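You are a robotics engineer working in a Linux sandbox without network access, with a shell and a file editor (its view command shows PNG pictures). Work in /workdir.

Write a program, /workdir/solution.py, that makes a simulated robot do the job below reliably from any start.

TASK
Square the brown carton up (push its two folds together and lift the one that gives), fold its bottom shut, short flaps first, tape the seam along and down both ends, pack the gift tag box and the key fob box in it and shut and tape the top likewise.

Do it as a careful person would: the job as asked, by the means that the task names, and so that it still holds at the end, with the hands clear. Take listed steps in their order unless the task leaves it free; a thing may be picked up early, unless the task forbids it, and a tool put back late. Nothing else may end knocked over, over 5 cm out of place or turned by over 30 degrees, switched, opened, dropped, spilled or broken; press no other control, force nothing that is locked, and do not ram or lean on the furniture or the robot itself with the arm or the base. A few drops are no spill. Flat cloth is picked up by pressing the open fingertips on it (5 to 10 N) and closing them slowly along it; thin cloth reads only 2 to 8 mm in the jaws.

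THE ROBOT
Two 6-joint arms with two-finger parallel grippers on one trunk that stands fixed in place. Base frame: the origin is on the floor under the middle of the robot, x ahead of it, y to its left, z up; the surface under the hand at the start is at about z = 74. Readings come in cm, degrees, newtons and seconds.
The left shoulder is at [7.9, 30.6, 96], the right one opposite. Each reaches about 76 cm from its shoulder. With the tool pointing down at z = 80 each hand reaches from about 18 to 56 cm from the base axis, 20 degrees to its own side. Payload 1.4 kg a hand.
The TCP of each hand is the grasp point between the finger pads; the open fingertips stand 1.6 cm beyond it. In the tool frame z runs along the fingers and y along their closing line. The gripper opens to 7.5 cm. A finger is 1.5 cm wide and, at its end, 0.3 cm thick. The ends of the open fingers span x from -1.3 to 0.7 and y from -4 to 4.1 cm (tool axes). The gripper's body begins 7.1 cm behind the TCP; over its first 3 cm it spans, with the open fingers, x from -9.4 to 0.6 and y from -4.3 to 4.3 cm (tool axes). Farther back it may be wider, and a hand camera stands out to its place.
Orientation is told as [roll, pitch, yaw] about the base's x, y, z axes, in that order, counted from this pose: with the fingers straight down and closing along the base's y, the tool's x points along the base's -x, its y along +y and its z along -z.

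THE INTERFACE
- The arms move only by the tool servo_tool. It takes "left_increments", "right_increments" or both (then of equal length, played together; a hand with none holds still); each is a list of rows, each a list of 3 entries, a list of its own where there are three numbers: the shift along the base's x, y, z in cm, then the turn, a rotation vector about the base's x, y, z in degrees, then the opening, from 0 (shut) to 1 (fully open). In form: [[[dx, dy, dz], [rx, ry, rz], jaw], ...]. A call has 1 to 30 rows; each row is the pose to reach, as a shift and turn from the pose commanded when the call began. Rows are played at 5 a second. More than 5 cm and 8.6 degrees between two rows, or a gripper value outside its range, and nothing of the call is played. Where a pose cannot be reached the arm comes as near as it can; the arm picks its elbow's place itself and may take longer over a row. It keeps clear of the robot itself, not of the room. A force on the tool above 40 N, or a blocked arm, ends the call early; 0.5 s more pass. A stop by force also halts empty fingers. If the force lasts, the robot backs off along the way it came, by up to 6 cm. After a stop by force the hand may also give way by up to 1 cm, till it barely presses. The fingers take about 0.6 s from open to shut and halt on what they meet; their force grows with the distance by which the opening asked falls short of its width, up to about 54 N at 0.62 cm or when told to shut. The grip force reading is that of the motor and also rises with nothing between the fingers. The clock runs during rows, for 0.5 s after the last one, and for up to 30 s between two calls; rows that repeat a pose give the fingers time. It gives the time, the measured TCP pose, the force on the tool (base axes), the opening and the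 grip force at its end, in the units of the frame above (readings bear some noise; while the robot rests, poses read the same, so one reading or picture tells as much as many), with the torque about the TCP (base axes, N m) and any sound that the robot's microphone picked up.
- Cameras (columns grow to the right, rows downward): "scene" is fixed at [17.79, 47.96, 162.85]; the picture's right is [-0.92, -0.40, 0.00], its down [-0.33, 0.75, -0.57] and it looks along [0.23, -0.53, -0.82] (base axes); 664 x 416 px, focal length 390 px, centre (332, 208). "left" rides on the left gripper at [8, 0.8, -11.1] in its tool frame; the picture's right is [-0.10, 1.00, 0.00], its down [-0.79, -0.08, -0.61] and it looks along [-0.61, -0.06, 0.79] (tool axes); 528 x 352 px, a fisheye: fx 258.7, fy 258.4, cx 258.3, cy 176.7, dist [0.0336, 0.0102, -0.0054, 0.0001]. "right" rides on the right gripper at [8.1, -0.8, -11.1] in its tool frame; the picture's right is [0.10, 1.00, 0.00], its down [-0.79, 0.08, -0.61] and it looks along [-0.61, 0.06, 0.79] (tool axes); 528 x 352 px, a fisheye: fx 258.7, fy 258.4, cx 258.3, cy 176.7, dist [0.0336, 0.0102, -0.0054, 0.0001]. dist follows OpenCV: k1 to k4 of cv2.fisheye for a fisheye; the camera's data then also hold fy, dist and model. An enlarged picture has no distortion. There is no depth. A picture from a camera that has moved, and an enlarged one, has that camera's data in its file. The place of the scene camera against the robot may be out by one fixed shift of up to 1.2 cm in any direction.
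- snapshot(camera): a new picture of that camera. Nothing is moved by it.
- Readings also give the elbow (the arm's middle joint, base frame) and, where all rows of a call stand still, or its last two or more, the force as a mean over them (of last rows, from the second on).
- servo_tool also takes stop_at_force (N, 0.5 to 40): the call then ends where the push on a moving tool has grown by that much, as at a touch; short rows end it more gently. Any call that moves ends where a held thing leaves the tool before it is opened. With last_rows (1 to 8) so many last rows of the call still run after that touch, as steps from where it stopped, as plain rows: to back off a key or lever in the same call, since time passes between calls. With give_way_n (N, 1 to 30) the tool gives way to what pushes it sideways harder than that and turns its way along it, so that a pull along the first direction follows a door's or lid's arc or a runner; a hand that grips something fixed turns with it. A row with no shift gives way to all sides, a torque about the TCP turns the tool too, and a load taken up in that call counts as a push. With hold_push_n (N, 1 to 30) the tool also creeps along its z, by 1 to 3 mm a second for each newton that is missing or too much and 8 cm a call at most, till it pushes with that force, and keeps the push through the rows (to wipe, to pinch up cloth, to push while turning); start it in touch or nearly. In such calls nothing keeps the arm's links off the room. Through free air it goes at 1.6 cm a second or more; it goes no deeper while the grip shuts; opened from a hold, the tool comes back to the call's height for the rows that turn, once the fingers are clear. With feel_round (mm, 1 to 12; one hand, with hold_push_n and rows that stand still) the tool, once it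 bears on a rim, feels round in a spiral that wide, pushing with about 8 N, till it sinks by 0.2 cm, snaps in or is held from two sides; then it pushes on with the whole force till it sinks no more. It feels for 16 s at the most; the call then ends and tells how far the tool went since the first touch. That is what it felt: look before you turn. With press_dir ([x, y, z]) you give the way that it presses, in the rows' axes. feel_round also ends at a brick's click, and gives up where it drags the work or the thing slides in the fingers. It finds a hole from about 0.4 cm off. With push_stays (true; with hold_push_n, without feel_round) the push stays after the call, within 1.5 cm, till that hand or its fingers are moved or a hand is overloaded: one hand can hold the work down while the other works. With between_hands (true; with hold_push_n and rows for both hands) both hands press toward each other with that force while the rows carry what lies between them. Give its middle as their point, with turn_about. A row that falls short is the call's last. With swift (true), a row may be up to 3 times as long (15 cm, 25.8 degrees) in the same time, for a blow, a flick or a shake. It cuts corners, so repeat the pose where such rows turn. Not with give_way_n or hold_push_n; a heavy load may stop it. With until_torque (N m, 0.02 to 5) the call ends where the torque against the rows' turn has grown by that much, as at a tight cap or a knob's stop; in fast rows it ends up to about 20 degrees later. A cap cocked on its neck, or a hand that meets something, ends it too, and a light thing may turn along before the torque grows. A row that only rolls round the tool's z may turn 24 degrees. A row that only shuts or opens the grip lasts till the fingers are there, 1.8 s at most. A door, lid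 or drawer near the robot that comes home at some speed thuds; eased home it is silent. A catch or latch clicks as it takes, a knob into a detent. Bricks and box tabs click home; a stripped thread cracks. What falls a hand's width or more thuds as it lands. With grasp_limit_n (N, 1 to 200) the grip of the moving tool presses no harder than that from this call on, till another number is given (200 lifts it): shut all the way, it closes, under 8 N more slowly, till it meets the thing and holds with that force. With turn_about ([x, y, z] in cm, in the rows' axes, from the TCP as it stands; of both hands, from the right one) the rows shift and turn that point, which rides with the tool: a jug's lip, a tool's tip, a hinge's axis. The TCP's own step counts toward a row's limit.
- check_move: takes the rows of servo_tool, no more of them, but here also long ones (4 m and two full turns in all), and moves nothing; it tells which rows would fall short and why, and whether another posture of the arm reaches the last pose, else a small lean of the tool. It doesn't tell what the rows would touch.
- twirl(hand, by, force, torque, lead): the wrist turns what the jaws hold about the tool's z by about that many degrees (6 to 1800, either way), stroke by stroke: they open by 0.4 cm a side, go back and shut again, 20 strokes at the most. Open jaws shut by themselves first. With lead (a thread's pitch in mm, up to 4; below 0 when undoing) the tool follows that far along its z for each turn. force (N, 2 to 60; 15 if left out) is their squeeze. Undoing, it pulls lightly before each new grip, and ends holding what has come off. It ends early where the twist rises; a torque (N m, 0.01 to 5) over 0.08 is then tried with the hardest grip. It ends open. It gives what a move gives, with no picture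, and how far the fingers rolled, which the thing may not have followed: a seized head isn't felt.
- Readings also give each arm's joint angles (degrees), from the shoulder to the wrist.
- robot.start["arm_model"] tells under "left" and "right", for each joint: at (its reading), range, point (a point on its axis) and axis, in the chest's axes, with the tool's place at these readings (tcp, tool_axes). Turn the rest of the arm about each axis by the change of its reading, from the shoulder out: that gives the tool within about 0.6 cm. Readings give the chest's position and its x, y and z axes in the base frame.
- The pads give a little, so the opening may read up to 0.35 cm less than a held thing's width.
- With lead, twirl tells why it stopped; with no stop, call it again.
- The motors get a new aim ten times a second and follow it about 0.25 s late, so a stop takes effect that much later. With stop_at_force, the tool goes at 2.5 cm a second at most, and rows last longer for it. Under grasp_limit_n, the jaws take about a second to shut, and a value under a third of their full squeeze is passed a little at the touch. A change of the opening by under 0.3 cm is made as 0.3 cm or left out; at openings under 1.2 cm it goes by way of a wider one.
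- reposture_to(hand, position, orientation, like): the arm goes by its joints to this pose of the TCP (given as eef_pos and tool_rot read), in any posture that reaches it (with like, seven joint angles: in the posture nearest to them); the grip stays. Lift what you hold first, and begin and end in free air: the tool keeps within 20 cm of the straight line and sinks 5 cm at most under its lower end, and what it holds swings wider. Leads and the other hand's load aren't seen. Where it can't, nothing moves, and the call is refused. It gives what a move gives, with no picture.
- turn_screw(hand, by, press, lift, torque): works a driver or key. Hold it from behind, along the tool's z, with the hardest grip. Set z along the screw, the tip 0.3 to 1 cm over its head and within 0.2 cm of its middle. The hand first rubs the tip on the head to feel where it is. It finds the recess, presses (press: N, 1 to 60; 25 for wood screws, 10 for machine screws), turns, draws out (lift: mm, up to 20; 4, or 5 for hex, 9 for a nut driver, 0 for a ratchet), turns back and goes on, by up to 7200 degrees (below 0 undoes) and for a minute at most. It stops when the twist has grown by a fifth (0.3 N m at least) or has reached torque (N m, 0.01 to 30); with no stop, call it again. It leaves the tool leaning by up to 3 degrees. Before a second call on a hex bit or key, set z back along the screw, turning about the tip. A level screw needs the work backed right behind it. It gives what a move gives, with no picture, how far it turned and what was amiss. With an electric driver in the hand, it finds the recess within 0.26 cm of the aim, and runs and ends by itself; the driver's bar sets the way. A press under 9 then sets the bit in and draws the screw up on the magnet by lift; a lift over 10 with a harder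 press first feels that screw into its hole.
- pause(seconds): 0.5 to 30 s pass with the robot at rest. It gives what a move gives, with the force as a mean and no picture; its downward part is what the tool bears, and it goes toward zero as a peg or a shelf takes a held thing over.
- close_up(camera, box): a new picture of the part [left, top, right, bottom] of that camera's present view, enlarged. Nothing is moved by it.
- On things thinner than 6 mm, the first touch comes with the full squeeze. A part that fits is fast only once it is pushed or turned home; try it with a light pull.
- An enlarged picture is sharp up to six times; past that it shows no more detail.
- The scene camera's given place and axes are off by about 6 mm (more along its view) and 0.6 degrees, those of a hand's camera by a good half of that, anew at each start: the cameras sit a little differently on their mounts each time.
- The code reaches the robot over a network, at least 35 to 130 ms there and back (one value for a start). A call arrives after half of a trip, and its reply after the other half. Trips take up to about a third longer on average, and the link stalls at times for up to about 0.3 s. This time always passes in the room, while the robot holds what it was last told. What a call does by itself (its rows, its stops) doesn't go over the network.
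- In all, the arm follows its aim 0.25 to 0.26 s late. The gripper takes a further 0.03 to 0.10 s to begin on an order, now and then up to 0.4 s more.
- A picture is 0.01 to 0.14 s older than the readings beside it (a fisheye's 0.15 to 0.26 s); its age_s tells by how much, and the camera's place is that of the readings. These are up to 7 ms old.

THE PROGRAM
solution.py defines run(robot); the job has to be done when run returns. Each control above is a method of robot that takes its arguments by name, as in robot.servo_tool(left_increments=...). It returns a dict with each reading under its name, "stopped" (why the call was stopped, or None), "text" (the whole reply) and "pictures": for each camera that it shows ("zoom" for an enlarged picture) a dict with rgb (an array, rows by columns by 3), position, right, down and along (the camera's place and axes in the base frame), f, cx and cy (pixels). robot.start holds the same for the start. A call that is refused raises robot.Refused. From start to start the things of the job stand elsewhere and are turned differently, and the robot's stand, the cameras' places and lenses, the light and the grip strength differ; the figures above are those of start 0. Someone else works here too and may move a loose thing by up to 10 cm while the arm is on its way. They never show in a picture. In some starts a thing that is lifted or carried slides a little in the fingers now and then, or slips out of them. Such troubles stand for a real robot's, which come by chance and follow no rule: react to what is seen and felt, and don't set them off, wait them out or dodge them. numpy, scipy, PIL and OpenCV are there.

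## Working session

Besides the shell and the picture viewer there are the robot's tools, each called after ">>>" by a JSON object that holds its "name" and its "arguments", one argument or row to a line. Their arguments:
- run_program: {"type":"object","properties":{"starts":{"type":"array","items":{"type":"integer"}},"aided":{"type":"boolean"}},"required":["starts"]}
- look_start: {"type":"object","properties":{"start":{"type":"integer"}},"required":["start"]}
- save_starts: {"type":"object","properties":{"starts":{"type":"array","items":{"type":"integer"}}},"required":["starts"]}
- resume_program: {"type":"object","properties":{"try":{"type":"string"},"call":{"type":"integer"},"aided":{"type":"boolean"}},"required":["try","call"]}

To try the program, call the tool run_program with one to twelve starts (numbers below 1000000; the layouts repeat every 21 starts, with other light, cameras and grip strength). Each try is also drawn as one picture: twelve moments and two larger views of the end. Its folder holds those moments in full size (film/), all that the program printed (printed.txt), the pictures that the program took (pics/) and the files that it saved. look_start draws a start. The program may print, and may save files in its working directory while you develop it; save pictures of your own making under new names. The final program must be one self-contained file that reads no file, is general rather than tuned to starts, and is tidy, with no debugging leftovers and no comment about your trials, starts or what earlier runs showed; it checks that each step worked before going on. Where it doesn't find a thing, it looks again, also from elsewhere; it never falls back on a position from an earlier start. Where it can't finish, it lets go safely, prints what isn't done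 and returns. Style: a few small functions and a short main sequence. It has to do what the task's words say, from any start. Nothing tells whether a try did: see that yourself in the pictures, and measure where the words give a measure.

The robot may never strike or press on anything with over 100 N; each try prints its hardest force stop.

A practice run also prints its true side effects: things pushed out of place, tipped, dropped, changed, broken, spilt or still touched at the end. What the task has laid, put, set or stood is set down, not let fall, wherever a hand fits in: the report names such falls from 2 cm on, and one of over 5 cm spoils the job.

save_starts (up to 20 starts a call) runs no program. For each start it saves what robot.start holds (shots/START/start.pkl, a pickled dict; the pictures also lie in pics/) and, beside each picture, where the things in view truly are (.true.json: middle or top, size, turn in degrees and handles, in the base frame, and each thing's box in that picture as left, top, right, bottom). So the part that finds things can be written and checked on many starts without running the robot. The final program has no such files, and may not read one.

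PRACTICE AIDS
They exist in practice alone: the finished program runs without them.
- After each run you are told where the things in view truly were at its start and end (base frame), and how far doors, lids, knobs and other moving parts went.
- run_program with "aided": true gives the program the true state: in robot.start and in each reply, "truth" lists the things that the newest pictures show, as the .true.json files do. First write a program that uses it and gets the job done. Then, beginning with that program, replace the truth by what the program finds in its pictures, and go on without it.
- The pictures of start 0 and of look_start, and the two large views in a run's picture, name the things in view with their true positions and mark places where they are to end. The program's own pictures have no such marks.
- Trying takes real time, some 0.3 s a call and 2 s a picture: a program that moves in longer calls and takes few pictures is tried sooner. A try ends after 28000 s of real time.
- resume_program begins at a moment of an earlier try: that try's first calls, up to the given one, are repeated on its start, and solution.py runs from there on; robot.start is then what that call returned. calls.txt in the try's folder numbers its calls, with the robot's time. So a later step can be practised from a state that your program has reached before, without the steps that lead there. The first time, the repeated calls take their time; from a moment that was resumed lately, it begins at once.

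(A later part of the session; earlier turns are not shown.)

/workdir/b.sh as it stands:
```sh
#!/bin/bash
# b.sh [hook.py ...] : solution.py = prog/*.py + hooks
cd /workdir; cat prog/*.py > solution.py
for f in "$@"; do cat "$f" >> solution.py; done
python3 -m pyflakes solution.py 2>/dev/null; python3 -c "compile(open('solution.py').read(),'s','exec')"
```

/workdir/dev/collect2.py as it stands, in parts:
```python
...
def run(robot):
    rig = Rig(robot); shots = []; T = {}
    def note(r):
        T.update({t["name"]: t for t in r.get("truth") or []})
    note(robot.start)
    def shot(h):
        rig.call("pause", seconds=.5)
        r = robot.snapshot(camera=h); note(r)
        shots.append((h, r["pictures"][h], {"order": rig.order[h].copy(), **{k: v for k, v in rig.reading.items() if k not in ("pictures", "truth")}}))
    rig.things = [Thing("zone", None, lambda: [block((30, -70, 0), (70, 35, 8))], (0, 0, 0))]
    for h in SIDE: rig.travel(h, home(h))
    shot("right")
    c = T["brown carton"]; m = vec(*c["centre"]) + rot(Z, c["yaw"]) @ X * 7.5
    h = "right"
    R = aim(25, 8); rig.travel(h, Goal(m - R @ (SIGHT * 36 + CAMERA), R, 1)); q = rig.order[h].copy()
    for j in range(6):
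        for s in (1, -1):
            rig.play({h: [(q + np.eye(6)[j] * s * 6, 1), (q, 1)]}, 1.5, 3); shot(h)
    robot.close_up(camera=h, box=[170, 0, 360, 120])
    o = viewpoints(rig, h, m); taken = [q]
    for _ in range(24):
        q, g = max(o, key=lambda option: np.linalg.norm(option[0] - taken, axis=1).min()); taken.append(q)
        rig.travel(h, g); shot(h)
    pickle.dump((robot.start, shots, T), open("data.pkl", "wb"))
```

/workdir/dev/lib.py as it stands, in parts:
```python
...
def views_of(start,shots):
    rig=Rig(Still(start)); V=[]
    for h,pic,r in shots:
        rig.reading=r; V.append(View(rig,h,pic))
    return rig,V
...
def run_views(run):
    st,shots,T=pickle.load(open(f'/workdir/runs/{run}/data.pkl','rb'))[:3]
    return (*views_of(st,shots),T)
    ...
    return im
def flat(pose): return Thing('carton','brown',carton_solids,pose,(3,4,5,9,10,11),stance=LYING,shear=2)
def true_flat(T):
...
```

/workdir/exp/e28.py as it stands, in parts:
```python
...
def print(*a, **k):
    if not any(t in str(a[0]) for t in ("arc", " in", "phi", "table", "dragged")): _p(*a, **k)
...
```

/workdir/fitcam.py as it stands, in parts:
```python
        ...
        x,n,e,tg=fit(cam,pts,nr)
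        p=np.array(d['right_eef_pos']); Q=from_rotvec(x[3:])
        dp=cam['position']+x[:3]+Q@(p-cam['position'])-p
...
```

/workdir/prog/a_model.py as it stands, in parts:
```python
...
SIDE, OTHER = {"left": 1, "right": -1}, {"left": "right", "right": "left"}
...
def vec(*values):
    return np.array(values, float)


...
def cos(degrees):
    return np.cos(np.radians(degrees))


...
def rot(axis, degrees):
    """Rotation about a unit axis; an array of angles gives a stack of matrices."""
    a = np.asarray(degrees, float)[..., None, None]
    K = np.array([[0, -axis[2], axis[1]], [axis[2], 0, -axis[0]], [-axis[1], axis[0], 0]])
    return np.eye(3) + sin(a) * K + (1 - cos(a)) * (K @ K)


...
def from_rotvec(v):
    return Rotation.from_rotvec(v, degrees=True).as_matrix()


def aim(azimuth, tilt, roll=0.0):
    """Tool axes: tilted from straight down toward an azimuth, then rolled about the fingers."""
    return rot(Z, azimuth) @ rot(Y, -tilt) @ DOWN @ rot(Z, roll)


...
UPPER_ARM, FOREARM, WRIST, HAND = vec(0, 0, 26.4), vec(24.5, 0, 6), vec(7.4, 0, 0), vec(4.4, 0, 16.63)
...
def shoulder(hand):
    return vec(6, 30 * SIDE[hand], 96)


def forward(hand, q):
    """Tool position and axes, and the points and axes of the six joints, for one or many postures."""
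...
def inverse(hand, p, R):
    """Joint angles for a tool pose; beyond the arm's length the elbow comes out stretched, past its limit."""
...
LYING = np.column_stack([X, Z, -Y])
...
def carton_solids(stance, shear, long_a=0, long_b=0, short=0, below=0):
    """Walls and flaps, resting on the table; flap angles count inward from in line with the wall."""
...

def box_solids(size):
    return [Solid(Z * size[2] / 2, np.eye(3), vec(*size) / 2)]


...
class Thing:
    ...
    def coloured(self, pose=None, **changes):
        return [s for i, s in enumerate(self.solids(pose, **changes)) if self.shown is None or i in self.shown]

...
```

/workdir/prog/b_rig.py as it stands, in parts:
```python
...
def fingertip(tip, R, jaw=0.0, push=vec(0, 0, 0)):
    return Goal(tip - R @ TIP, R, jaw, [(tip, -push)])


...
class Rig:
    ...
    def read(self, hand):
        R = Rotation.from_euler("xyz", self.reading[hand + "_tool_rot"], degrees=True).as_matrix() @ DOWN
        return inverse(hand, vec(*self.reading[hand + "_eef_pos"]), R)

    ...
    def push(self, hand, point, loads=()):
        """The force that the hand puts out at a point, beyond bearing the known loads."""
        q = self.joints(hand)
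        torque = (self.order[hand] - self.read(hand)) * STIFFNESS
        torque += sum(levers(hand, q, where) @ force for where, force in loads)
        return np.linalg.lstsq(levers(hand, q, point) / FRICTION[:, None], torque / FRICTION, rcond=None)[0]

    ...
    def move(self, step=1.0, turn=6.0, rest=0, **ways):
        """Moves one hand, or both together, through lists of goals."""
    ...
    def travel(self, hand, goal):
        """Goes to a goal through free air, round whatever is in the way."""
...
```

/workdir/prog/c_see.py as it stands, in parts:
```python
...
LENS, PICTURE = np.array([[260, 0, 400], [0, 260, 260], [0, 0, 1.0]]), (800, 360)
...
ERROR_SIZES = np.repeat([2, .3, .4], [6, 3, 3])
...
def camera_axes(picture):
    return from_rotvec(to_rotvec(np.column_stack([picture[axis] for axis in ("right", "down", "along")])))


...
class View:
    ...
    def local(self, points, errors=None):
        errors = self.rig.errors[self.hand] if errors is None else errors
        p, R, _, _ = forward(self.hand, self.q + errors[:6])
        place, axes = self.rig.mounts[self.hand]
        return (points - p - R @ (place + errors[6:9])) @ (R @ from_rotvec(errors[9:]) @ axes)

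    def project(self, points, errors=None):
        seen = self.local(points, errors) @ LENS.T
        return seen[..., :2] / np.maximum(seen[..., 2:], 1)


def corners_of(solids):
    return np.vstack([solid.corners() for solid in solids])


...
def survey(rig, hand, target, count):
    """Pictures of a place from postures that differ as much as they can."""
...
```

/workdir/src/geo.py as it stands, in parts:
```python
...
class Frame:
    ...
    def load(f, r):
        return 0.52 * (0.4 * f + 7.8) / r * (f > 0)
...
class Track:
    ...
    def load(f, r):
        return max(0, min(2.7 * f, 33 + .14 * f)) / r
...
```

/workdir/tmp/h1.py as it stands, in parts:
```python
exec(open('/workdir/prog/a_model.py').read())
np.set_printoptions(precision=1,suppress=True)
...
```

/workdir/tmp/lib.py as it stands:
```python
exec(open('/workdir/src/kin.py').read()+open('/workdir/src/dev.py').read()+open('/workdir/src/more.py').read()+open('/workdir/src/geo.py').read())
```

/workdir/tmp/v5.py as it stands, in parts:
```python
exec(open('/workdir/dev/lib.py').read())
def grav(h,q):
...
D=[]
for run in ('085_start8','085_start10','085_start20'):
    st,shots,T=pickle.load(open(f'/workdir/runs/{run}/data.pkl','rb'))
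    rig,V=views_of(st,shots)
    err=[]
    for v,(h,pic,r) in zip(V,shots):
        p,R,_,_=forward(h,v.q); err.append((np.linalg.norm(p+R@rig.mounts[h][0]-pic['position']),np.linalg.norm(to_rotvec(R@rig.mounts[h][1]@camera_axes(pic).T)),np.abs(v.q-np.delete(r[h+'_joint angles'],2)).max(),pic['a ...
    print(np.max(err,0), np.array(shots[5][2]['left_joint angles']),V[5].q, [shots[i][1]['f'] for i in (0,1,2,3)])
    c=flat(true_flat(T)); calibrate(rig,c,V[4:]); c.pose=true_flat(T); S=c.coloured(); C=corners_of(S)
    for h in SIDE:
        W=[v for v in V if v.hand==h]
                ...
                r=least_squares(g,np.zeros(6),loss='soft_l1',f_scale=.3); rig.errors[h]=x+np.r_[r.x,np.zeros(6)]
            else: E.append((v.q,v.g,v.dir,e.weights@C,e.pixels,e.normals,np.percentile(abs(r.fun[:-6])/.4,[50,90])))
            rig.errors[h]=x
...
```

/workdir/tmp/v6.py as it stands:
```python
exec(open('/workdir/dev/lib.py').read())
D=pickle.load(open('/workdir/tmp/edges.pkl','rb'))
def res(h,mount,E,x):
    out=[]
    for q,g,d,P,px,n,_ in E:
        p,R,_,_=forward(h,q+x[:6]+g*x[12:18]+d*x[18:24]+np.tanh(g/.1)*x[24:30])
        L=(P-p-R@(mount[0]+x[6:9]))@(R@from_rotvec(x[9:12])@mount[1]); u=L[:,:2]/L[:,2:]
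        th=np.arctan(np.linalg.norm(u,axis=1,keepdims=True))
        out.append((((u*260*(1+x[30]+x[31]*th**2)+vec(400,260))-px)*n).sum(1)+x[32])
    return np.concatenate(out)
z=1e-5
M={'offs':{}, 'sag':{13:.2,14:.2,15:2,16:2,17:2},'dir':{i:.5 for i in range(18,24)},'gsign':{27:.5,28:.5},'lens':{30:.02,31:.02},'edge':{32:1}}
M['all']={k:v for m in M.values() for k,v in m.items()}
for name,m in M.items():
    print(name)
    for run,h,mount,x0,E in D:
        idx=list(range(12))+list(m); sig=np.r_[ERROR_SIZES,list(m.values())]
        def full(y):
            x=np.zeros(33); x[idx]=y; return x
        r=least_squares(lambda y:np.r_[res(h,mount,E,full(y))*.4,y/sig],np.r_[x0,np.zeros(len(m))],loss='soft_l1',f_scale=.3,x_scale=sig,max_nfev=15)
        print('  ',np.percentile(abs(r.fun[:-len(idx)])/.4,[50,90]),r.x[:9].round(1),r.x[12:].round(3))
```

View /workdir/tmp/m.png

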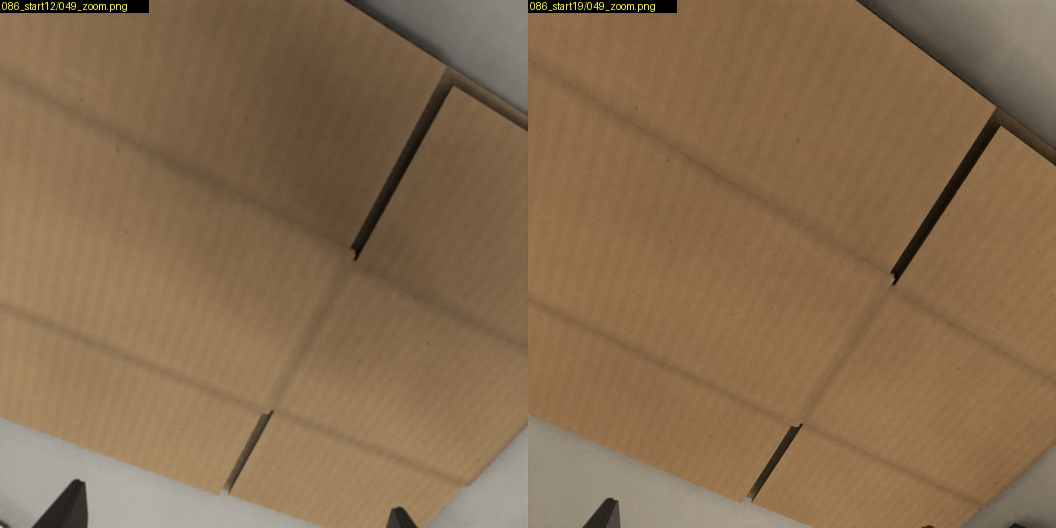

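```bash
cd /workdir && cat > tmp/v7.py <<'E'
exec(open('/workdir/dev/lib.py').read())
for run in ('086_start12','086_start19'):
    st,shots,T=pickle.load(open(f'/workdir/runs/{run}/data.pkl','rb'))
    rig,V=views_of(st,shots[:13]); h='right'
    print(shots[1][1]['position'],shots[1][1]['right'],shots[1][2]['right_eef_pos'],shots[1][2]['right_tool_rot'],shots[1][2]['right_joint angles'],V[1].q, repr(shots[1][1]['position'][0]),repr(shots[1][1]['right'][0]))
    def qcam(pic):
        R=camera_axes(pic)@rig.mounts[h][1].T; return inverse(h,pic['position']-R@rig.mounts[h][0],R)
    def qj(r):
        a=r['right_joint angles']; return vec(a[0],a[1],a[3],a[4],a[5]-90,-a[6])
    Q={'eef':[v.q for v in V],'cam':[qcam(s[1]) for s in shots[:13]],'joint':[qj(s[2]) for s in shots[:13]]}
    print('cam-eef',np.std(np.array(Q['cam'])-Q['eef'],0),'joint-cam',np.mean(np.array(Q['joint'])-Q['cam'],0),np.std(np.array(Q['joint'])-Q['cam'],0))
    for name in Q:
      out=[]
      for v,q in zip(V,Q[name]): v.q=q
      for j in range(6):
        a,b=V[1+2*j],V[2+2*j]
        ga,gb=[np.uint8(np.clip(v.rgb.mean(2),0,255)) for v in (a,b)]
        pa=cv2.goodFeaturesToTrack(ga,200,.02,6,mask=cv2.erode(a.free,np.ones((25,25))))
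        pb,ok,_=cv2.calcOpticalFlowPyrLK(ga,gb,pa,None); pa,pb=pa[ok[:,0]>0,0],pb[ok[:,0]>0,0]
        p,R,_,_=forward(h,a.q); o=p+R@rig.mounts[h][0]; d=np.c_[pa,np.ones(len(pa))]@np.linalg.inv(LENS).T@(R@rig.mounts[h][1]).T
        t=(75-o[2])/d[:,2]; P=o+d*t[:,None]; k=(t>0)&(P[:,0]>30)&(P[:,0]<72); P,pb=P[k],pb[k]
        def f(x):
            e=np.zeros(12); e[0]=x[0]; return (b.project(P,e)-pb).ravel()
        r=least_squares(f,[0.],loss='soft_l1',f_scale=.2); out.append((r.x[0],np.median(abs(r.fun))))
      print(name,np.array(out).T)
E
python3 tmp/v7.py
```

```text
[ 36.31 -29.59 107.18] [-0.51  0.86 -0.01] [44.56, -24.76, 97.38] [0.2, -8.1, 25.0] [8.5, 29.0, 0.0, 68.6, 74.7, 87.5, -16.4] [  8.5   28.97  68.65  74.67  -2.49 -16.35] np.float64(36.31) np.float64(-0.509)
cam-eef [0.05 0.05 0.07 0.05 0.04 0.03] joint-cam [ 0.01  0.12 -0.14  0.06 -0.05 34.32] [0.04 0.06 0.07 0.05 0.03 5.36]
eef [[-0.28  0.09 -0.12 -0.1   0.01 -0.02]
 [ 0.21  0.3   0.39  0.8   0.53  0.17]]
cam [[-0.22  0.09 -0.06 -0.14  0.04 -0.07]
 [ 0.25  0.32  0.4   0.72  0.5   0.14]]
joint [[-0.35 -0.   -0.47 -0.23  0.2   0.24]
 [ 0.59  0.72  1.13  0.79  0.84  0.54]]
[ 33.62 -31.26 107.02] [-0.51  0.86 -0.01] [41.86, -26.45, 97.18] [0.0, -7.8, 25.0] [6.7, 21.9, 0.0, 79.3, 71.3, 87.5, -18.1] [  6.7   21.96  79.29  71.34  -2.44 -18.14] np.float64(33.62) np.float64(-0.5071)
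cam-eef [0.05 0.04 0.07 0.05 0.04 0.06] joint-cam [ 0.04  0.16 -0.25  0.11 -0.04 37.75] [0.03 0.04 0.07 0.04 0.03 4.55]
eef [[-0.29  0.12 -0.08 -0.11  0.03 -0.05]
 [ 0.48  0.17  0.29  0.17  0.23  0.65]]
cam [[-0.31  0.07 -0.07 -0.05  0.02 -0.06]
 [ 0.36  0.34  0.16  0.17  0.33  0.38]]
joint [[-0.18 -0.17 -0.28 -0.19 -0.16  0.24]
 [ 0.64  0.39  0.24  0.89  0.25  1.18]]
```

```bash
cd /workdir && python3 - <<'E'
s=open('/workdir/prog/a_model.py').read()
s=s.replace('''def box_solids(''','''def flat_solids():
    """What shows of the flat carton: its upper layer, and the tips of the long flaps under it."""
    solids = carton_solids(LYING, 2)
    return solids[3:6] + solids[9:] + [s._replace(half=s.half - 2 * X) for s in solids[1:3]]


def box_solids(''')
open('/workdir/prog/a_model.py','w').write(s)
s=open('/workdir/dev/lib.py').read()
s=s.replace("carton_solids,pose,(3,4,5,9,10,11),stance=LYING,shear=2)","flat_solids,pose)")
open('/workdir/dev/lib.py','w').write(s)
s=open('/workdir/tmp/v5.py').read()
s=s.replace("('085_start8','085_start10','085_start20')","('086_start12','086_start19')").replace("    rig,V=views_of(st,shots)","    shots=shots[:2]+shots[13:]; rig,V=views_of(st,shots)").replace("for h in SIDE:","for h in ['right']:")
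s=s.replace("np.percentile(abs(r.fun[:-6])/.4,[50,90])))","np.percentile(abs(r.fun[:-6])/.4,[50,90]))); RES.append((e.weights@corners_of(flat((0,0,0)).coloured()),r.fun[:-6]/.4*v.local(e.weights@C)[:,2]/260,(e.normals@np.array([0,1.]))))").replace("D=[]","D=[];RES=[]")
s+='''
P,r,ny=[np.concatenate(a) for a in zip(*RES)]
for name,k in {'Ltip':(abs(abs(P[:,1])-12.3)<.05),'Ftip':(abs(abs(P[:,1])-12.65)<.05)&(P[:,2]<74.5),'Btip':(abs(abs(P[:,1])-12.65)<.05)&(P[:,2]>75),'Lfold':(P[:,0]<-18.3),'Lflapend':(abs(P[:,0]+18.2)<.1),'Bfold':P[:,0]>18.3,'Bflapend':abs(P[:,0]-18.2)<.1}.items():
    print(name,[(int((k&m).sum()),np.percentile(r[k&m],[15,50,85])) for m in (ny<0,ny>0) if (k&m).any()])
'''
open('/workdir/tmp/v5.py','w').write(s)
E
python3 tmp/v5.py; python3 tmp/v6.py
```

```text
[ 0.13  0.25 90.13  0.2 ] [ 11.3 -30.3   0.  100.7  74.7  69.4 -26.8] [  3.83 -18.88 143.25  17.04  -6.77  -8.4 ] [258.7, 258.7, 258.7, 258.7]
086_start12 right floor [0.29 1.02]
[ 0.17  0.14 90.12  0.18] [ 12.  -30.5   0.  101.   74.2  69.5 -26.3] [ 34.28 -13.05 137.79  27.55  28.34  12.46] [258.7, 258.7, 258.7, 258.7]
086_start19 right floor [0.28 0.92]
Ltip [(109, array([-0.47, -0.09, -0.  ])), (866, array([0.  , 0.04, 0.09]))]
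Ftip [(642, array([-0.02,  0.02,  0.1 ])), (687, array([-0.31, -0.14,  0.02]))]
Btip [(543, array([-0.05,  0.  ,  0.04])), (1327, array([-0.  ,  0.02,  0.06]))]
Lfold [(98, array([-0.05, -0.02,  0.01])), (394, array([-0.02,  0.01,  0.05]))]
Lflapend [(82, array([-0.01,  0.03,  0.06])), (617, array([-0.07, -0.01,  0.07]))]
Bfold [(83, array([-0.05, -0.03, -0.01])), (382, array([-0.05, -0.  ,  0.05]))]
Bflapend [(108, array([-0.01,  0.04,  0.1 ])), (503, array([-0.07,  0.  ,  0.08]))]
offs
   [1.65 4.66] [ 0.9  0.5 -0.4 -2.2  0.6 -3.  -0.1  0.4 -0.9] []
   [2.01 5.12] [ 1.1  1.1 -0.6 -2.3  1.5  2.5  0.6  0.5 -0.7] []
sag
   [0.62 1.71] [ 0.8 -3.7  1.5 -3.8  0.4 -3.1 -0.3  0.2 -0.5] [ 0.22  0.21  0.16  2.04 12.06]
   [0.67 1.92] [ 0.9 -3.6  1.4 -3.6  1.4  2.2  0.3  0.3 -0.3] [0.24 0.17 0.41 1.87 7.72]
dir
   [1.2  3.26] [ 0.6 -0.6  1.3 -3.4  0.3 -3.2 -0.2  0.5 -0.9] [-0.01  0.28  0.04  0.25 -0.09  0.26]
   [1.24 4.23] [ 0.6 -0.1  1.2 -3.6  1.4  2.1  0.6  0.3 -0.7] [-0.17  0.3  -0.08  0.2  -0.17  0.03]
gsign
   [1.49 3.45] [ 0.8 -0.2  0.  -1.9  0.5 -3.   0.3  0.5 -0.3] [-0.36  0.56]
   [1.56 4.05] [ 0.9  0.2  0.2 -2.4  1.5  2.4  0.6  0.3 -0.3] [-0.43  0.43]
lens
   [1.64 4.4 ] [ 0.9  0.6  0.  -2.6  0.5 -3.1 -1.1  0.6  0.1] [-0.02 -0.08]
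   [1.9  4.63] [ 1.1  1.1  0.1 -3.   1.6  2.5 -0.5  0.6  0.8] [-0.04 -0.07]
edge
   [1.5  4.55] [ 0.9  1.  -0.8 -2.   0.5 -3.1 -0.7  0.4 -0.6] [-2.59]
   [1.74 4.67] [ 1.   1.1 -0.5 -2.3  1.5  2.4 -0.1  0.6 -0.1] [-3.25]
all
   [0.44 1.44] [ 0.8 -3.5  0.8 -3.6  0.5 -3.1 -0.5  0.3 -0.1] [ 0.23  0.26  0.63  0.94  8.59 -0.06 -0.01  0.03  0.07  0.06 -0.02 -0.12  0.43 -0.   -0.01 -0.96]
   [0.56 1.74] [ 0.8 -3.1  0.7 -3.6  1.4  2.2  0.   0.2 -0. ] [ 0.23  0.28  0.25  0.68 16.31 -0.1  -0.03 -0.02  0.02 -0.06  0.2  -0.03  0.19 -0.01 -0.01 -0.63]
```

```bash
cd /workdir && python3 - <<'E'
s=open('/workdir/tmp/v5.py').read()
s=s.replace("('086_start12','086_start19')","('086_start12','086_start19','085_start8','085_start10','085_start20')").replace("shots=shots[:2]+shots[13:];","shots=shots[:2]+shots[13:] if '086' in run else shots;").replace("for h in ['right']:","for h in ['right'] if '086' in run else SIDE:")
open('/workdir/tmp/v5.py','w').write(s)
E
python3 tmp/v5.py | grep floor; cat > tmp/v8.py <<'E'
exec(open('/workdir/dev/lib.py').read())
D=pickle.load(open('/workdir/tmp/edges.pkl','rb'))
def grav(h,q,m):
    p,R,P,A=forward(h,q)
    ms=[(1,1.47,(P[1]+P[2])/2),(2,1.0,(P[2]+P[3])/2),(3,0.47,P[3]),(4,0.4,P[4]),(5,0.8,P[5]+R@vec(m[0],m[1],m[2]))]
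    return np.array([sum(np.cross(c-P[j],-Z*m*9.8)@A[j] for k,m,c in ms if k>=j)/100 for j in range(6)])
PRE=[[ (grav(h,e[0],(0,0,0)),[grav(h,e[0],a)-grav(h,e[0],(0,0,0)) for a in np.eye(3)]) for e in E] for run,h,mount,x0,E in D]
def res(k,x,y):
    run,h,mount,_,E=D[k]; out=[]
    for (q,_,d,P,px,n,_),(g0,gs) in zip(E,PRE[k]):
        g=g0+y[10:13]@np.array(gs)
        dq=g*np.r_[0,y[:5]]*(1+x[12])+np.tanh(g/y[13])*np.r_[0,y[5:10]]; dq[0]=y[14]*d[0]
        p,R,_,_=forward(h,q+x[:6]+dq)
        L=(P[::3]-p-R@(mount[0]+x[6:9]))@(R@from_rotvec(x[9:12])@mount[1]); u=L[:,:2]/L[:,2:]
        out.append((((u*260+vec(400,260))-px[::3])*n[::3]).sum(1))
    return np.concatenate(out)
from scipy.sparse import lil_matrix
def fit(name,free,y0,scale=1e-4):
    sig=np.r_[ERROR_SIZES,scale]; y0=np.array(y0,float)
    def f(z):
        y=y0.copy(); y[free]=z[:len(free)]; X_=z[len(free):].reshape(len(D),13)
        return np.concatenate([np.r_[res(k,X_[k],y)*.6,X_[k]/sig] for k in range(len(D))])
    z=np.r_[y0[free],np.concatenate([np.r_[d[3],0] for d in D])]
    ns=[len(res(k,np.zeros(13),y0))+13 for k in range(len(D))]; S=np.zeros((sum(ns),len(z))); S[:,:len(free)]=1
    for k in range(len(D)): S[sum(ns[:k]):sum(ns[:k+1]),len(free)+13*k:len(free)+13*k+13]=1
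    from scipy.optimize._numdiff import approx_derivative,group_columns
    gr=group_columns(S)
    r=least_squares(f,z,jac=lambda z:approx_derivative(f,z,method='2-point',sparsity=(S,gr)).toarray(),loss='soft_l1',f_scale=.4,x_scale='jac',max_nfev=14)
    y=y0.copy(); y[free]=r.x[:len(free)]
    print(name,round(r.cost),np.percentile(abs(r.fun)/.6,[50,90]),'flex',y[:5],'play',y[5:10],'com',y[10:13],y[13:]); return r.x[len(free):].reshape(len(D),13)
y0=[.23,.23,0,0,0,0,0,0,0,0,.8,0,6,.05,0]
fit('q23',[0,1],y0)
fit('flex',[0,1,2,3,4],y0)
fit('play',[0,1,2,5,7,8,9,14],y0)
fit('play+com',[0,1,2,3,5,7,8,9,10,12,14],y0)
print(fit('all+scale',[0,1,2,3,4,5,7,8,9,10,12,13,14],y0,.3))
E
time python3 tmp/v8.py
```

```text
086_start12 right floor [0.29 1.02]
086_start19 right floor [0.28 0.92]
085_start8 left floor [0.33 1.4 ]
085_start8 right floor [0.36 1.12]
085_start10 left floor [0.37 1.19]
085_start10 right floor [0.28 1.23]
085_start20 left floor [0.34 1.23]
085_start20 right floor [0.26 1.04]
q23 1621 [1.43 4.77] flex [0.15 0.22 0.   0.   0.  ] play [0. 0. 0. 0. 0.] com [0.8 0.  6. ] [0.05 0.  ]
flex 1473 [1.33 4.3 ] flex [ 0.14  0.22  0.06  0.71 12.6 ] play [0. 0. 0. 0. 0.] com [0.8 0.  6. ] [0.05 0.  ]
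play 1638 [1.36 5.04] flex [0.15 0.22 0.13 0.   0.  ] play [-0.22  0.   -0.04  0.14  0.67] com [0.8 0.  6. ] [ 0.05 -0.16]
play+com 1549 [1.32 4.88] flex [0.15 0.22 0.01 0.76 0.  ] play [-0.16  0.   -0.03 -0.01  0.28] com [4.98 0.   8.9 ] [ 0.05 -0.15]
all+scale 1574 [1.39 4.41] flex [0.17 0.23 0.   0.2  2.3 ] play [ 0.13  0.   -0.1   0.04  0.03] com [4.13 0.   2.34] [-2.46 -0.12]
[[ 0.48 -0.58 -0.5  -3.24  0.29 -3.3  -0.17  0.21 -1.3   0.19 -0.19 -0.06 -0.1 ]
 [ 0.55 -0.76 -0.6  -2.91  1.23  1.86  0.44  0.17 -0.79  0.27 -0.36  0.22 -0.08]
 [-0.89 -0.67 -3.1   1.9  -1.81  0.37 -0.18  0.22  0.02 -0.47  0.33  0.2  -0.17]
 [ 0.   -2.1  -0.94  1.92 -1.38  0.5   0.69  0.07 -0.25  0.59  0.76  0.25 -0.14]
 [ 0.28  0.56 -0.93  2.53 -1.01  1.99  0.32  0.19  0.61 -0.63 -0.36 -0.09 -0.39]
 [ 0.05  0.21 -1.24  1.39  0.42  3.35 -0.47 -0.48  0.01  0.03 -0.88  0.33 -0.42]
 [-1.8  -0.45  0.41 -4.28 -1.08 -3.25  0.02 -0.15 -1.9  -0.2  -0.05 -0.08 -0.33]
 [ 0.11 -0.76 -1.16  2.16 -0.15 -1.94  0.04 -0.57 -0.07 -0.4   0.24  0.01 -0.66]]
real	0m21.604s
user	0m28.957s
sys	0m0.133s
```

```bash
cd /workdir && python3 - <<'E'
s=open('dev/collect2.py').read()
a=s.index("    R = aim(25, 8)"); b=s.index("    pickle.dump")
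s=s[:a]+'''    survey(rig, h, m, 0)
    for tip, R in ((m - rot(Z, c["yaw"]) @ X * 23, aim(45, 10)), (vec(33, -44, 74), aim(20, 30))):
        tip[2] = 74
        rig.travel(h, fingertip(tip + Z * 10, R)); rig.move(right=[fingertip(tip + Z * .5, R)]); shot(h)
        for F in (5, 12, 19, 26, 12):
            rig.move(right=[fingertip(tip + Z * .5, R, push=-Z * F)]); shot(h)
            print(F, rig.tip(h).round(2), rig.push(h, rig.tip(h)).round(1), (rig.order[h] - rig.read(h)).round(1), rig.read(h).round(2))
        rig.move(right=[fingertip(tip + Z * .5, R), fingertip(tip + Z * 10, R)])
'''+s[b:]
open('dev/collect3.py','w').write(s)
E
./b.sh dev/collect3.py
```

```text
(no output)
```

>>> {"name": "run_program", "arguments": {
  "starts": [19],
  "aided": true
}}

```text
start 19: the program ran to its end; ended at 52 s after 44 calls; force stops 0; side effects: none; picture: runs/087_start19/film.png
truly, at the start (base frame, cm): brown carton middle [46.3, -16.8, 74.2], turned -88.0 degrees; gift tag box middle [57.0, 0.8, 77.7], turned -85.0 degrees; brown carton inside top [41.9, -17.0, 81.8], turned -88.0 degrees; key fob box middle [49.4, 13.2, 77.0], turned 4.0 degrees; brown carton back bottom flap middle [38.0, -32.1, 75.1], turned to 0.0 degrees (shut 90.0, open 0.0); brown carton front bottom flap middle [37.5, -17.1, 74.2], turned to 0.0 degrees (shut 90.0, open 0.0); brown carton left bottom flap middle [37.7, -13.6, 74.8], turned to 0.0 degrees (shut 90.0, open 0.0); brown carton back wall middle [46.9, -31.8, 75.1], turned to 178.0 degrees (shut 90.0, open 0.0); brown carton left wall middle [46.2, -13.3, 74.8], turned to 2.0 degrees (shut 90.0, open 0.0); brown carton back top flap middle [55.7, -31.5, 75.1], turned to 0.0 degrees (shut 90.0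, open 0.0); brown carton front top flap middle [55.2, -16.5, 74.2], turned to 0.0 degrees (shut 90.0, open 0.0); brown carton left top flap middle [54.7, -13.0, 74.8], turned to 0.0 degrees (shut 90.0, open 0.0)
truly, at the end (base frame, cm): brown carton middle [46.3, -16.8, 74.2], turned -88.0 degrees; gift tag box middle [57.0, 0.8, 77.7], turned -85.0 degrees; brown carton inside top [41.9, -17.0, 81.8], turned -88.0 degrees; key fob box middle [49.4, 13.2, 77.0], turned 4.0 degrees; brown carton right bottom flap middle [38.5, -35.6, 74.4], turned to -0.0 degrees (shut 90.0, open 0.0); brown carton back bottom flap middle [38.0, -32.1, 75.1], turned to 0.0 degrees (shut 90.0, open 0.0); brown carton back wall middle [46.9, -31.8, 75.1], turned to 178.0 degrees (shut 90.0, open 0.0); brown carton back top flap middle [55.7, -31.5, 75.1], turned to 0.0 degrees (shut 90.0, open 0.0); brown carton front bottom flap middle [37.5, -17.1, 74.2], turned to 0.0 degrees (shut 90.0, open 0.0); blue tape gun middle [58.2, -60.1, 76.9], turned 19.0 degrees; brown carton left bottom flap middle [37.7, -13.6, 74.8], turned to 0.0 degrees (shut 90.0, open 0.0); brown carton left wall middle [46.2, -13.3, 74.8], turned to 2.0 degrees (shut 90.0, open 0.0); brown carton front top flap middle [55.2, -16.5, 74.2], turned to 0.0 degrees (shut 90.0, open 0.0); brown carton left top flap middle [54.7, -13.0, 74.8], turned to 0.0 degrees (shut 90.0, open 0.0)
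truly, parts that move: brown carton back bottom flap turns from 90 (shut) to 0 (open) degrees: 0 at the start, 0 to 0 on the way, 0 at the end; brown carton front bottom flap turns from 90 (shut) to 0 (open) degrees: 0 at the start, 0 to 0 on the way, 0 at the end; brown carton left bottom flap turns from 90 (shut) to 0 (open) degrees: 0 at the start, 0 to 0 on the way, 0 at the end; brown carton back wall turns from 90 (shut) to 0 (open) degrees: 178 at the start, 178 to 178 on the way, 178 at the end; brown carton left wall turns from 90 (shut) to 0 (open) degrees: 2 at the start, 2 to 2 on the way, 2 at the end; brown carton back top flap turns from 90 (shut) to 0 (open) degrees: 0 at the start, 0 to 0 on the way, 0 at the end; brown carton front top flap turns from 90 (shut) to 0 (open) degrees: 0 at the start, 0 to 0 on the way, 0 at the end; brown carton left top flap turns from 90 (shut) to 0 (open) degrees: 0 at the start, 0 to 0 on the way, 0 at the end
5 [45.42 -1.52 74.04] [-0.  -0.2 -3.5] [ 0.   1.4  0.3  0.2  0.1 -0. ] [35.94 60.53 64.1  46.22 -1.74 -8.85]
12 [45.35 -1.59 73.95] [ -0.1  -0.  -10.4] [-0.   3.6  1.6  0.2 -0.1  0.1] [36.01 60.71 63.99 46.43 -1.51 -8.98]
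19 [45.34 -1.73 73.9 ] [ -0.2   0.1 -17.6] [-0.   5.7  3.2 -0.1 -0.4  0.1] [35.98 60.94 63.64 46.91 -1.26 -9.01]
26 [45.19 -1.79 73.78] [ -0.2   0.  -24.6] [-0.1  7.8  4.7 -0.5 -0.5  0.2] [36.03 61.26 63.31 47.43 -1.29 -9.08]
12 [45.4  -1.63 73.97] [ -0.1   0.  -10.5] [-0.   3.6  1.6  0.2 -0.2  0. ] [35.98 60.69 63.97 46.45 -1.41 -8.91]
5 [ 32.1  -43.7   74.04] [ 0.2  0.1 -3.1] [0.2 0.7 0.1 0.7 0.6 0. ] [-36.3   20.87 141.57   1.46 -23.87 -52.28]
12 [ 32.01 -43.67  73.99] [ 0.   0.3 -9.7] [0.  2.1 1.  2.8 2.  0. ] [-36.15  20.84 141.69   1.47 -23.55 -52.27]
19 [ 31.83 -43.58  73.96] [  0.    0.3 -17.1] [0.1 3.6 1.8 4.7 3.8 0.1] [-36.23  20.77 141.83   1.73 -23.54 -52.29]
26 [ 31.51 -43.21  73.79] [ -0.3   0.3 -23.6] [-0.2  4.7  2.8  5.9  5.4 -0.4] [-35.9   21.03 141.73   2.67 -23.35 -51.88]
12 [ 31.99 -43.69  73.99] [ 0.2  0.4 -9.8] [-0.1  2.1  1.   2.8  1.8 -0. ] [-36.07  20.81 141.67   1.53 -23.31 -52.2 ]
```

```bash
cd /workdir && cat > tmp/v9.py <<'E'
exec(open('/workdir/dev/lib.py').read())
D=pickle.load(open('/workdir/tmp/edges.pkl','rb'))
def pack(E):
    idx=np.concatenate([np.full(len(e[3][::2]),i) for i,e in enumerate(E)])
    return [np.array([e[k] for e in E]) for k in range(3)]+[idx]+[np.concatenate([e[k][::2] for e in E]) for k in (3,4,5)]
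def rv(v): return Rotation.from_rotvec(v,degrees=True).as_matrix()
def fwd(h,q,geo):
    # geo: 6 x (shift3, tilt3) before each joint
    q=q.T; R=np.eye(3)[None]; p=shoulder(h)[None]
    for j,(off,ax,a) in enumerate([(0*X,Z,q[0]),(2*X,Y,q[1]),(UPPER_ARM,Y,q[2]-90),(FOREARM,Y,q[3]),(WRIST,Z,-q[4]),(0*X,X,q[5])]):
        p=p+R@(off+geo[j,:3]); R=R@rv(geo[j,3:])@rot(ax,a)
    R=R@rot(Y,90); return p+R@HAND,R
N=12+6*5+36
def res(h,mount,E,x):
    Q,Gr,Dr,idx,P,px,n=E; a=x[12:42].reshape(5,6); qm=Q-Q.mean(0)
    p,R=fwd(h,Q+x[:6]+Gr*a[0]+Dr*a[1]+qm*a[2]+(cos(qm)-1)*a[3]+np.tanh(Gr/.03)*a[4],x[42:].reshape(6,6))
    o=p+R@(mount[0]+x[6:9]); A=R@rv(x[9:12])@mount[1]
    L=np.einsum('ni,nij->nj',P-o[idx],A[idx]); return (((L[:,:2]/L[:,2:]*260+vec(400,260))-px)*n).sum(1)
M={'offs':{}, 'sag23':{13:.3,14:.3},'sag':{13:.3,14:.3,15:2,16:3,17:10},'gain':{i:.02 for i in range(24,30)},'sine':{i:.02 if i<30 else 1 for i in range(24,36)},
 'base':{42:.5,43:.5,44:.5,45:1,46:1},'len':{56:.3,60:.3,66:.3},'geo':{42+6*j+k:(.2 if k<3 else .5) for j in range(6) for k in range(6)},
 'sag+play':{13:.3,14:.3,15:2,18:.2,39:.4,40:.4,41:.4}}
M['sag+gain']={**M['sag+play'],**M['gain']}
M['sag+geo']={**M['sag+play'],**M['geo']}
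for name in sys.argv[1:] or M:
    m=M[name]; print(name)
    for run,h,mount,x0,E in D:
        E=pack(E); idx=list(range(12))+list(m); sig=np.r_[ERROR_SIZES,list(m.values())]
        def full(y):
            x=np.zeros(N); x[idx]=y; return x
        f=lambda y:np.r_[res(h,mount,E,full(y))*.6,y/sig]
        y=least_squares(f,np.r_[x0,np.zeros(len(m))],x_scale=sig,max_nfev=10).x
        r=least_squares(f,y,loss='soft_l1',f_scale=.5,x_scale=sig,max_nfev=30)
        print('  ',np.percentile(abs(r.fun[:-len(idx)])/.6,[50,90]),*([r.x[:9].round(1),r.x[12:].round(3)] if len(m)<14 and (len(sys.argv)>1 or '086' in run) else []),end='\n' if len(sys.argv)>1 or '086' in run else '')
    print()
E
time python3 tmp/v9.py
```

```text
offs
   [1.64 4.64] [ 0.9  0.4 -0.3 -2.2  0.6 -2.9 -0.1  0.4 -0.9] []
   [2.01 5.08] [ 1.   1.1 -0.5 -2.4  1.5  2.5  0.6  0.5 -0.7] []
   [0.7  2.88]   [1.3  3.88]   [1.4 4.6]   [1.04 4.42]   [0.87 2.64]   [0.91 4.42]
sag23
   [0.82 1.99] [ 0.8 -3.3  3.6 -4.6  0.5 -3.1 -0.5  0.2 -1. ] [ 0.2  -0.08]
   [0.78 2.2 ] [ 0.9 -3.2  2.5 -4.5  1.4  2.3  0.   0.3 -0.8] [0.22 0.1 ]
   [0.61 2.59]   [0.93 3.47]   [1.35 4.8 ]   [0.65 3.21]   [0.78 2.83]   [0.64 2.74]
sag
   [0.63 1.71] [ 0.8 -3.7  1.4 -3.8  0.4 -3.1 -0.3  0.2 -0.5] [ 0.22  0.23  0.13  2.02 14.06]
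   [0.67 1.92] [ 0.9 -3.5  1.2 -3.6  1.4  2.2  0.3  0.3 -0.3] [0.24 0.19 0.37 1.85 8.89]
   [0.58 2.59]   [0.73 2.31]   [0.96 4.77]   [0.68 2.86]   [0.64 2.26]   [0.65 2.56]
gain
   [0.61 1.71] [ 0.8 -1.8  2.9 -4.4  0.5 -3.2 -0.3  0.2 -0.8] [ 0.    0.01 -0.01 -0.   -0.01  0.  ]
   [0.64 1.93] [ 0.9 -1.3  2.9 -4.8  1.5  2.2  0.3  0.2 -0.8] [-0.    0.01 -0.01 -0.01 -0.    0.  ]
   [0.59 1.89]   [0.56 1.68]   [0.91 3.98]   [0.59 2.28]   [0.56 2.38]   [0.57 2.25]
sine
   [0.56 1.59] [ 0.8 -2.   3.1 -4.5  0.5 -3.1 -0.2  0.2 -0.8] [ 0.    0.01 -0.01 -0.01 -0.01  0.    0.01 -0.86 -0.04  0.27 -0.16  0.04]
   [0.58 1.93] [ 0.8 -1.4  3.  -4.9  1.4  2.2  0.3  0.2 -0.8] [-0.    0.01 -0.02 -0.01 -0.    0.   -0.44 -0.6   0.34 -0.81 -0.17 -0.04]
   [0.49 1.69]   [0.48 1.44]   [0.68 2.3 ]   [0.55 2.05]   [0.46 1.62]   [0.51 1.8 ]
base
   [0.38 1.24] [ 0.6 -0.2  0.3 -4.   0.4 -3.2 -0.2  0.2  0.3] [-1.56 -0.09  0.61 -0.12  0.21]
   [0.41 1.42] [ 0.1  0.   0.7 -4.3  1.4  1.5  0.1  0.1  0.5] [-1.62  0.37  0.7  -0.   -0.16]
   [0.67 2.12]   [0.41 1.27]   [0.76 3.36]   [0.36 1.31]   [0.53 2.18]   [0.41 1.36]
len
   [0.52 1.47] [ 0.8  0.3  1.2 -5.2  0.5 -3.1 -0.3  0.2 -1.2] [-0.82 -1.05 -0.1 ]
   [0.56 1.81] [ 0.9  0.4  1.3 -5.4  1.5  2.1  0.1  0.2 -0.9] [-0.88 -1.11 -0.28]
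   [0.59 2.51]   [0.64 2.23]   [1.01 4.52]   [0.68 2.66]   [0.69 2.42]   [0.51 2.22]
geo
   [0.36 1.17]
   [0.38 1.37]
   [0.36 1.66]   [0.28 1.19]   [0.62 2.88]   [0.23 1.05]   [0.37 1.57]   [0.27 1.15]
sag+play
   [0.59 1.61] [ 0.8 -3.3  0.9 -4.2  0.5 -3.1 -0.3  0.2 -0.8] [ 0.2   0.37 -0.21 -0.03 -0.08  0.21  0.59]
   [0.66 1.99] [ 0.9 -3.3  1.5 -4.1  1.4  2.2  0.2  0.2 -0.6] [ 0.22  0.23 -0.   -0.06 -0.04  0.15  0.47]
   [0.6  2.21]   [0.82 2.31]   [0.96 4.32]   [0.73 2.39]   [0.61 2.14]   [0.6  2.41]
sag+gain
   [0.5  1.48] [ 0.8 -2.6  3.5 -4.5  0.5 -3.1 -0.3  0.2 -0.6] [ 0.05 -0.07  1.02 -0.07 -0.09  0.1   0.66  0.01  0.02 -0.    0.01 -0.01  0.  ]
   [0.62 1.73] [ 0.8 -1.4  2.7 -4.6  1.4  2.2  0.2  0.2 -0.7] [-0.07  0.05  0.55 -0.1  -0.03 -0.    0.44  0.    0.03 -0.01  0.   -0.    0.  ]
   [0.46 1.6 ]   [0.44 1.32]   [0.89 2.62]   [0.47 1.79]   [0.48 1.58]   [0.54 2.04]
sag+geo
   [0.3  1.07]
   [0.31 1.22]
   [0.37 1.69]   [0.25 1.18]   [0.55 1.68]   [0.21 1.  ]   [0.32 1.22]   [0.25 1.07]
real	0m9.254s
user	0m16.721s
sys	0m0.115s
```

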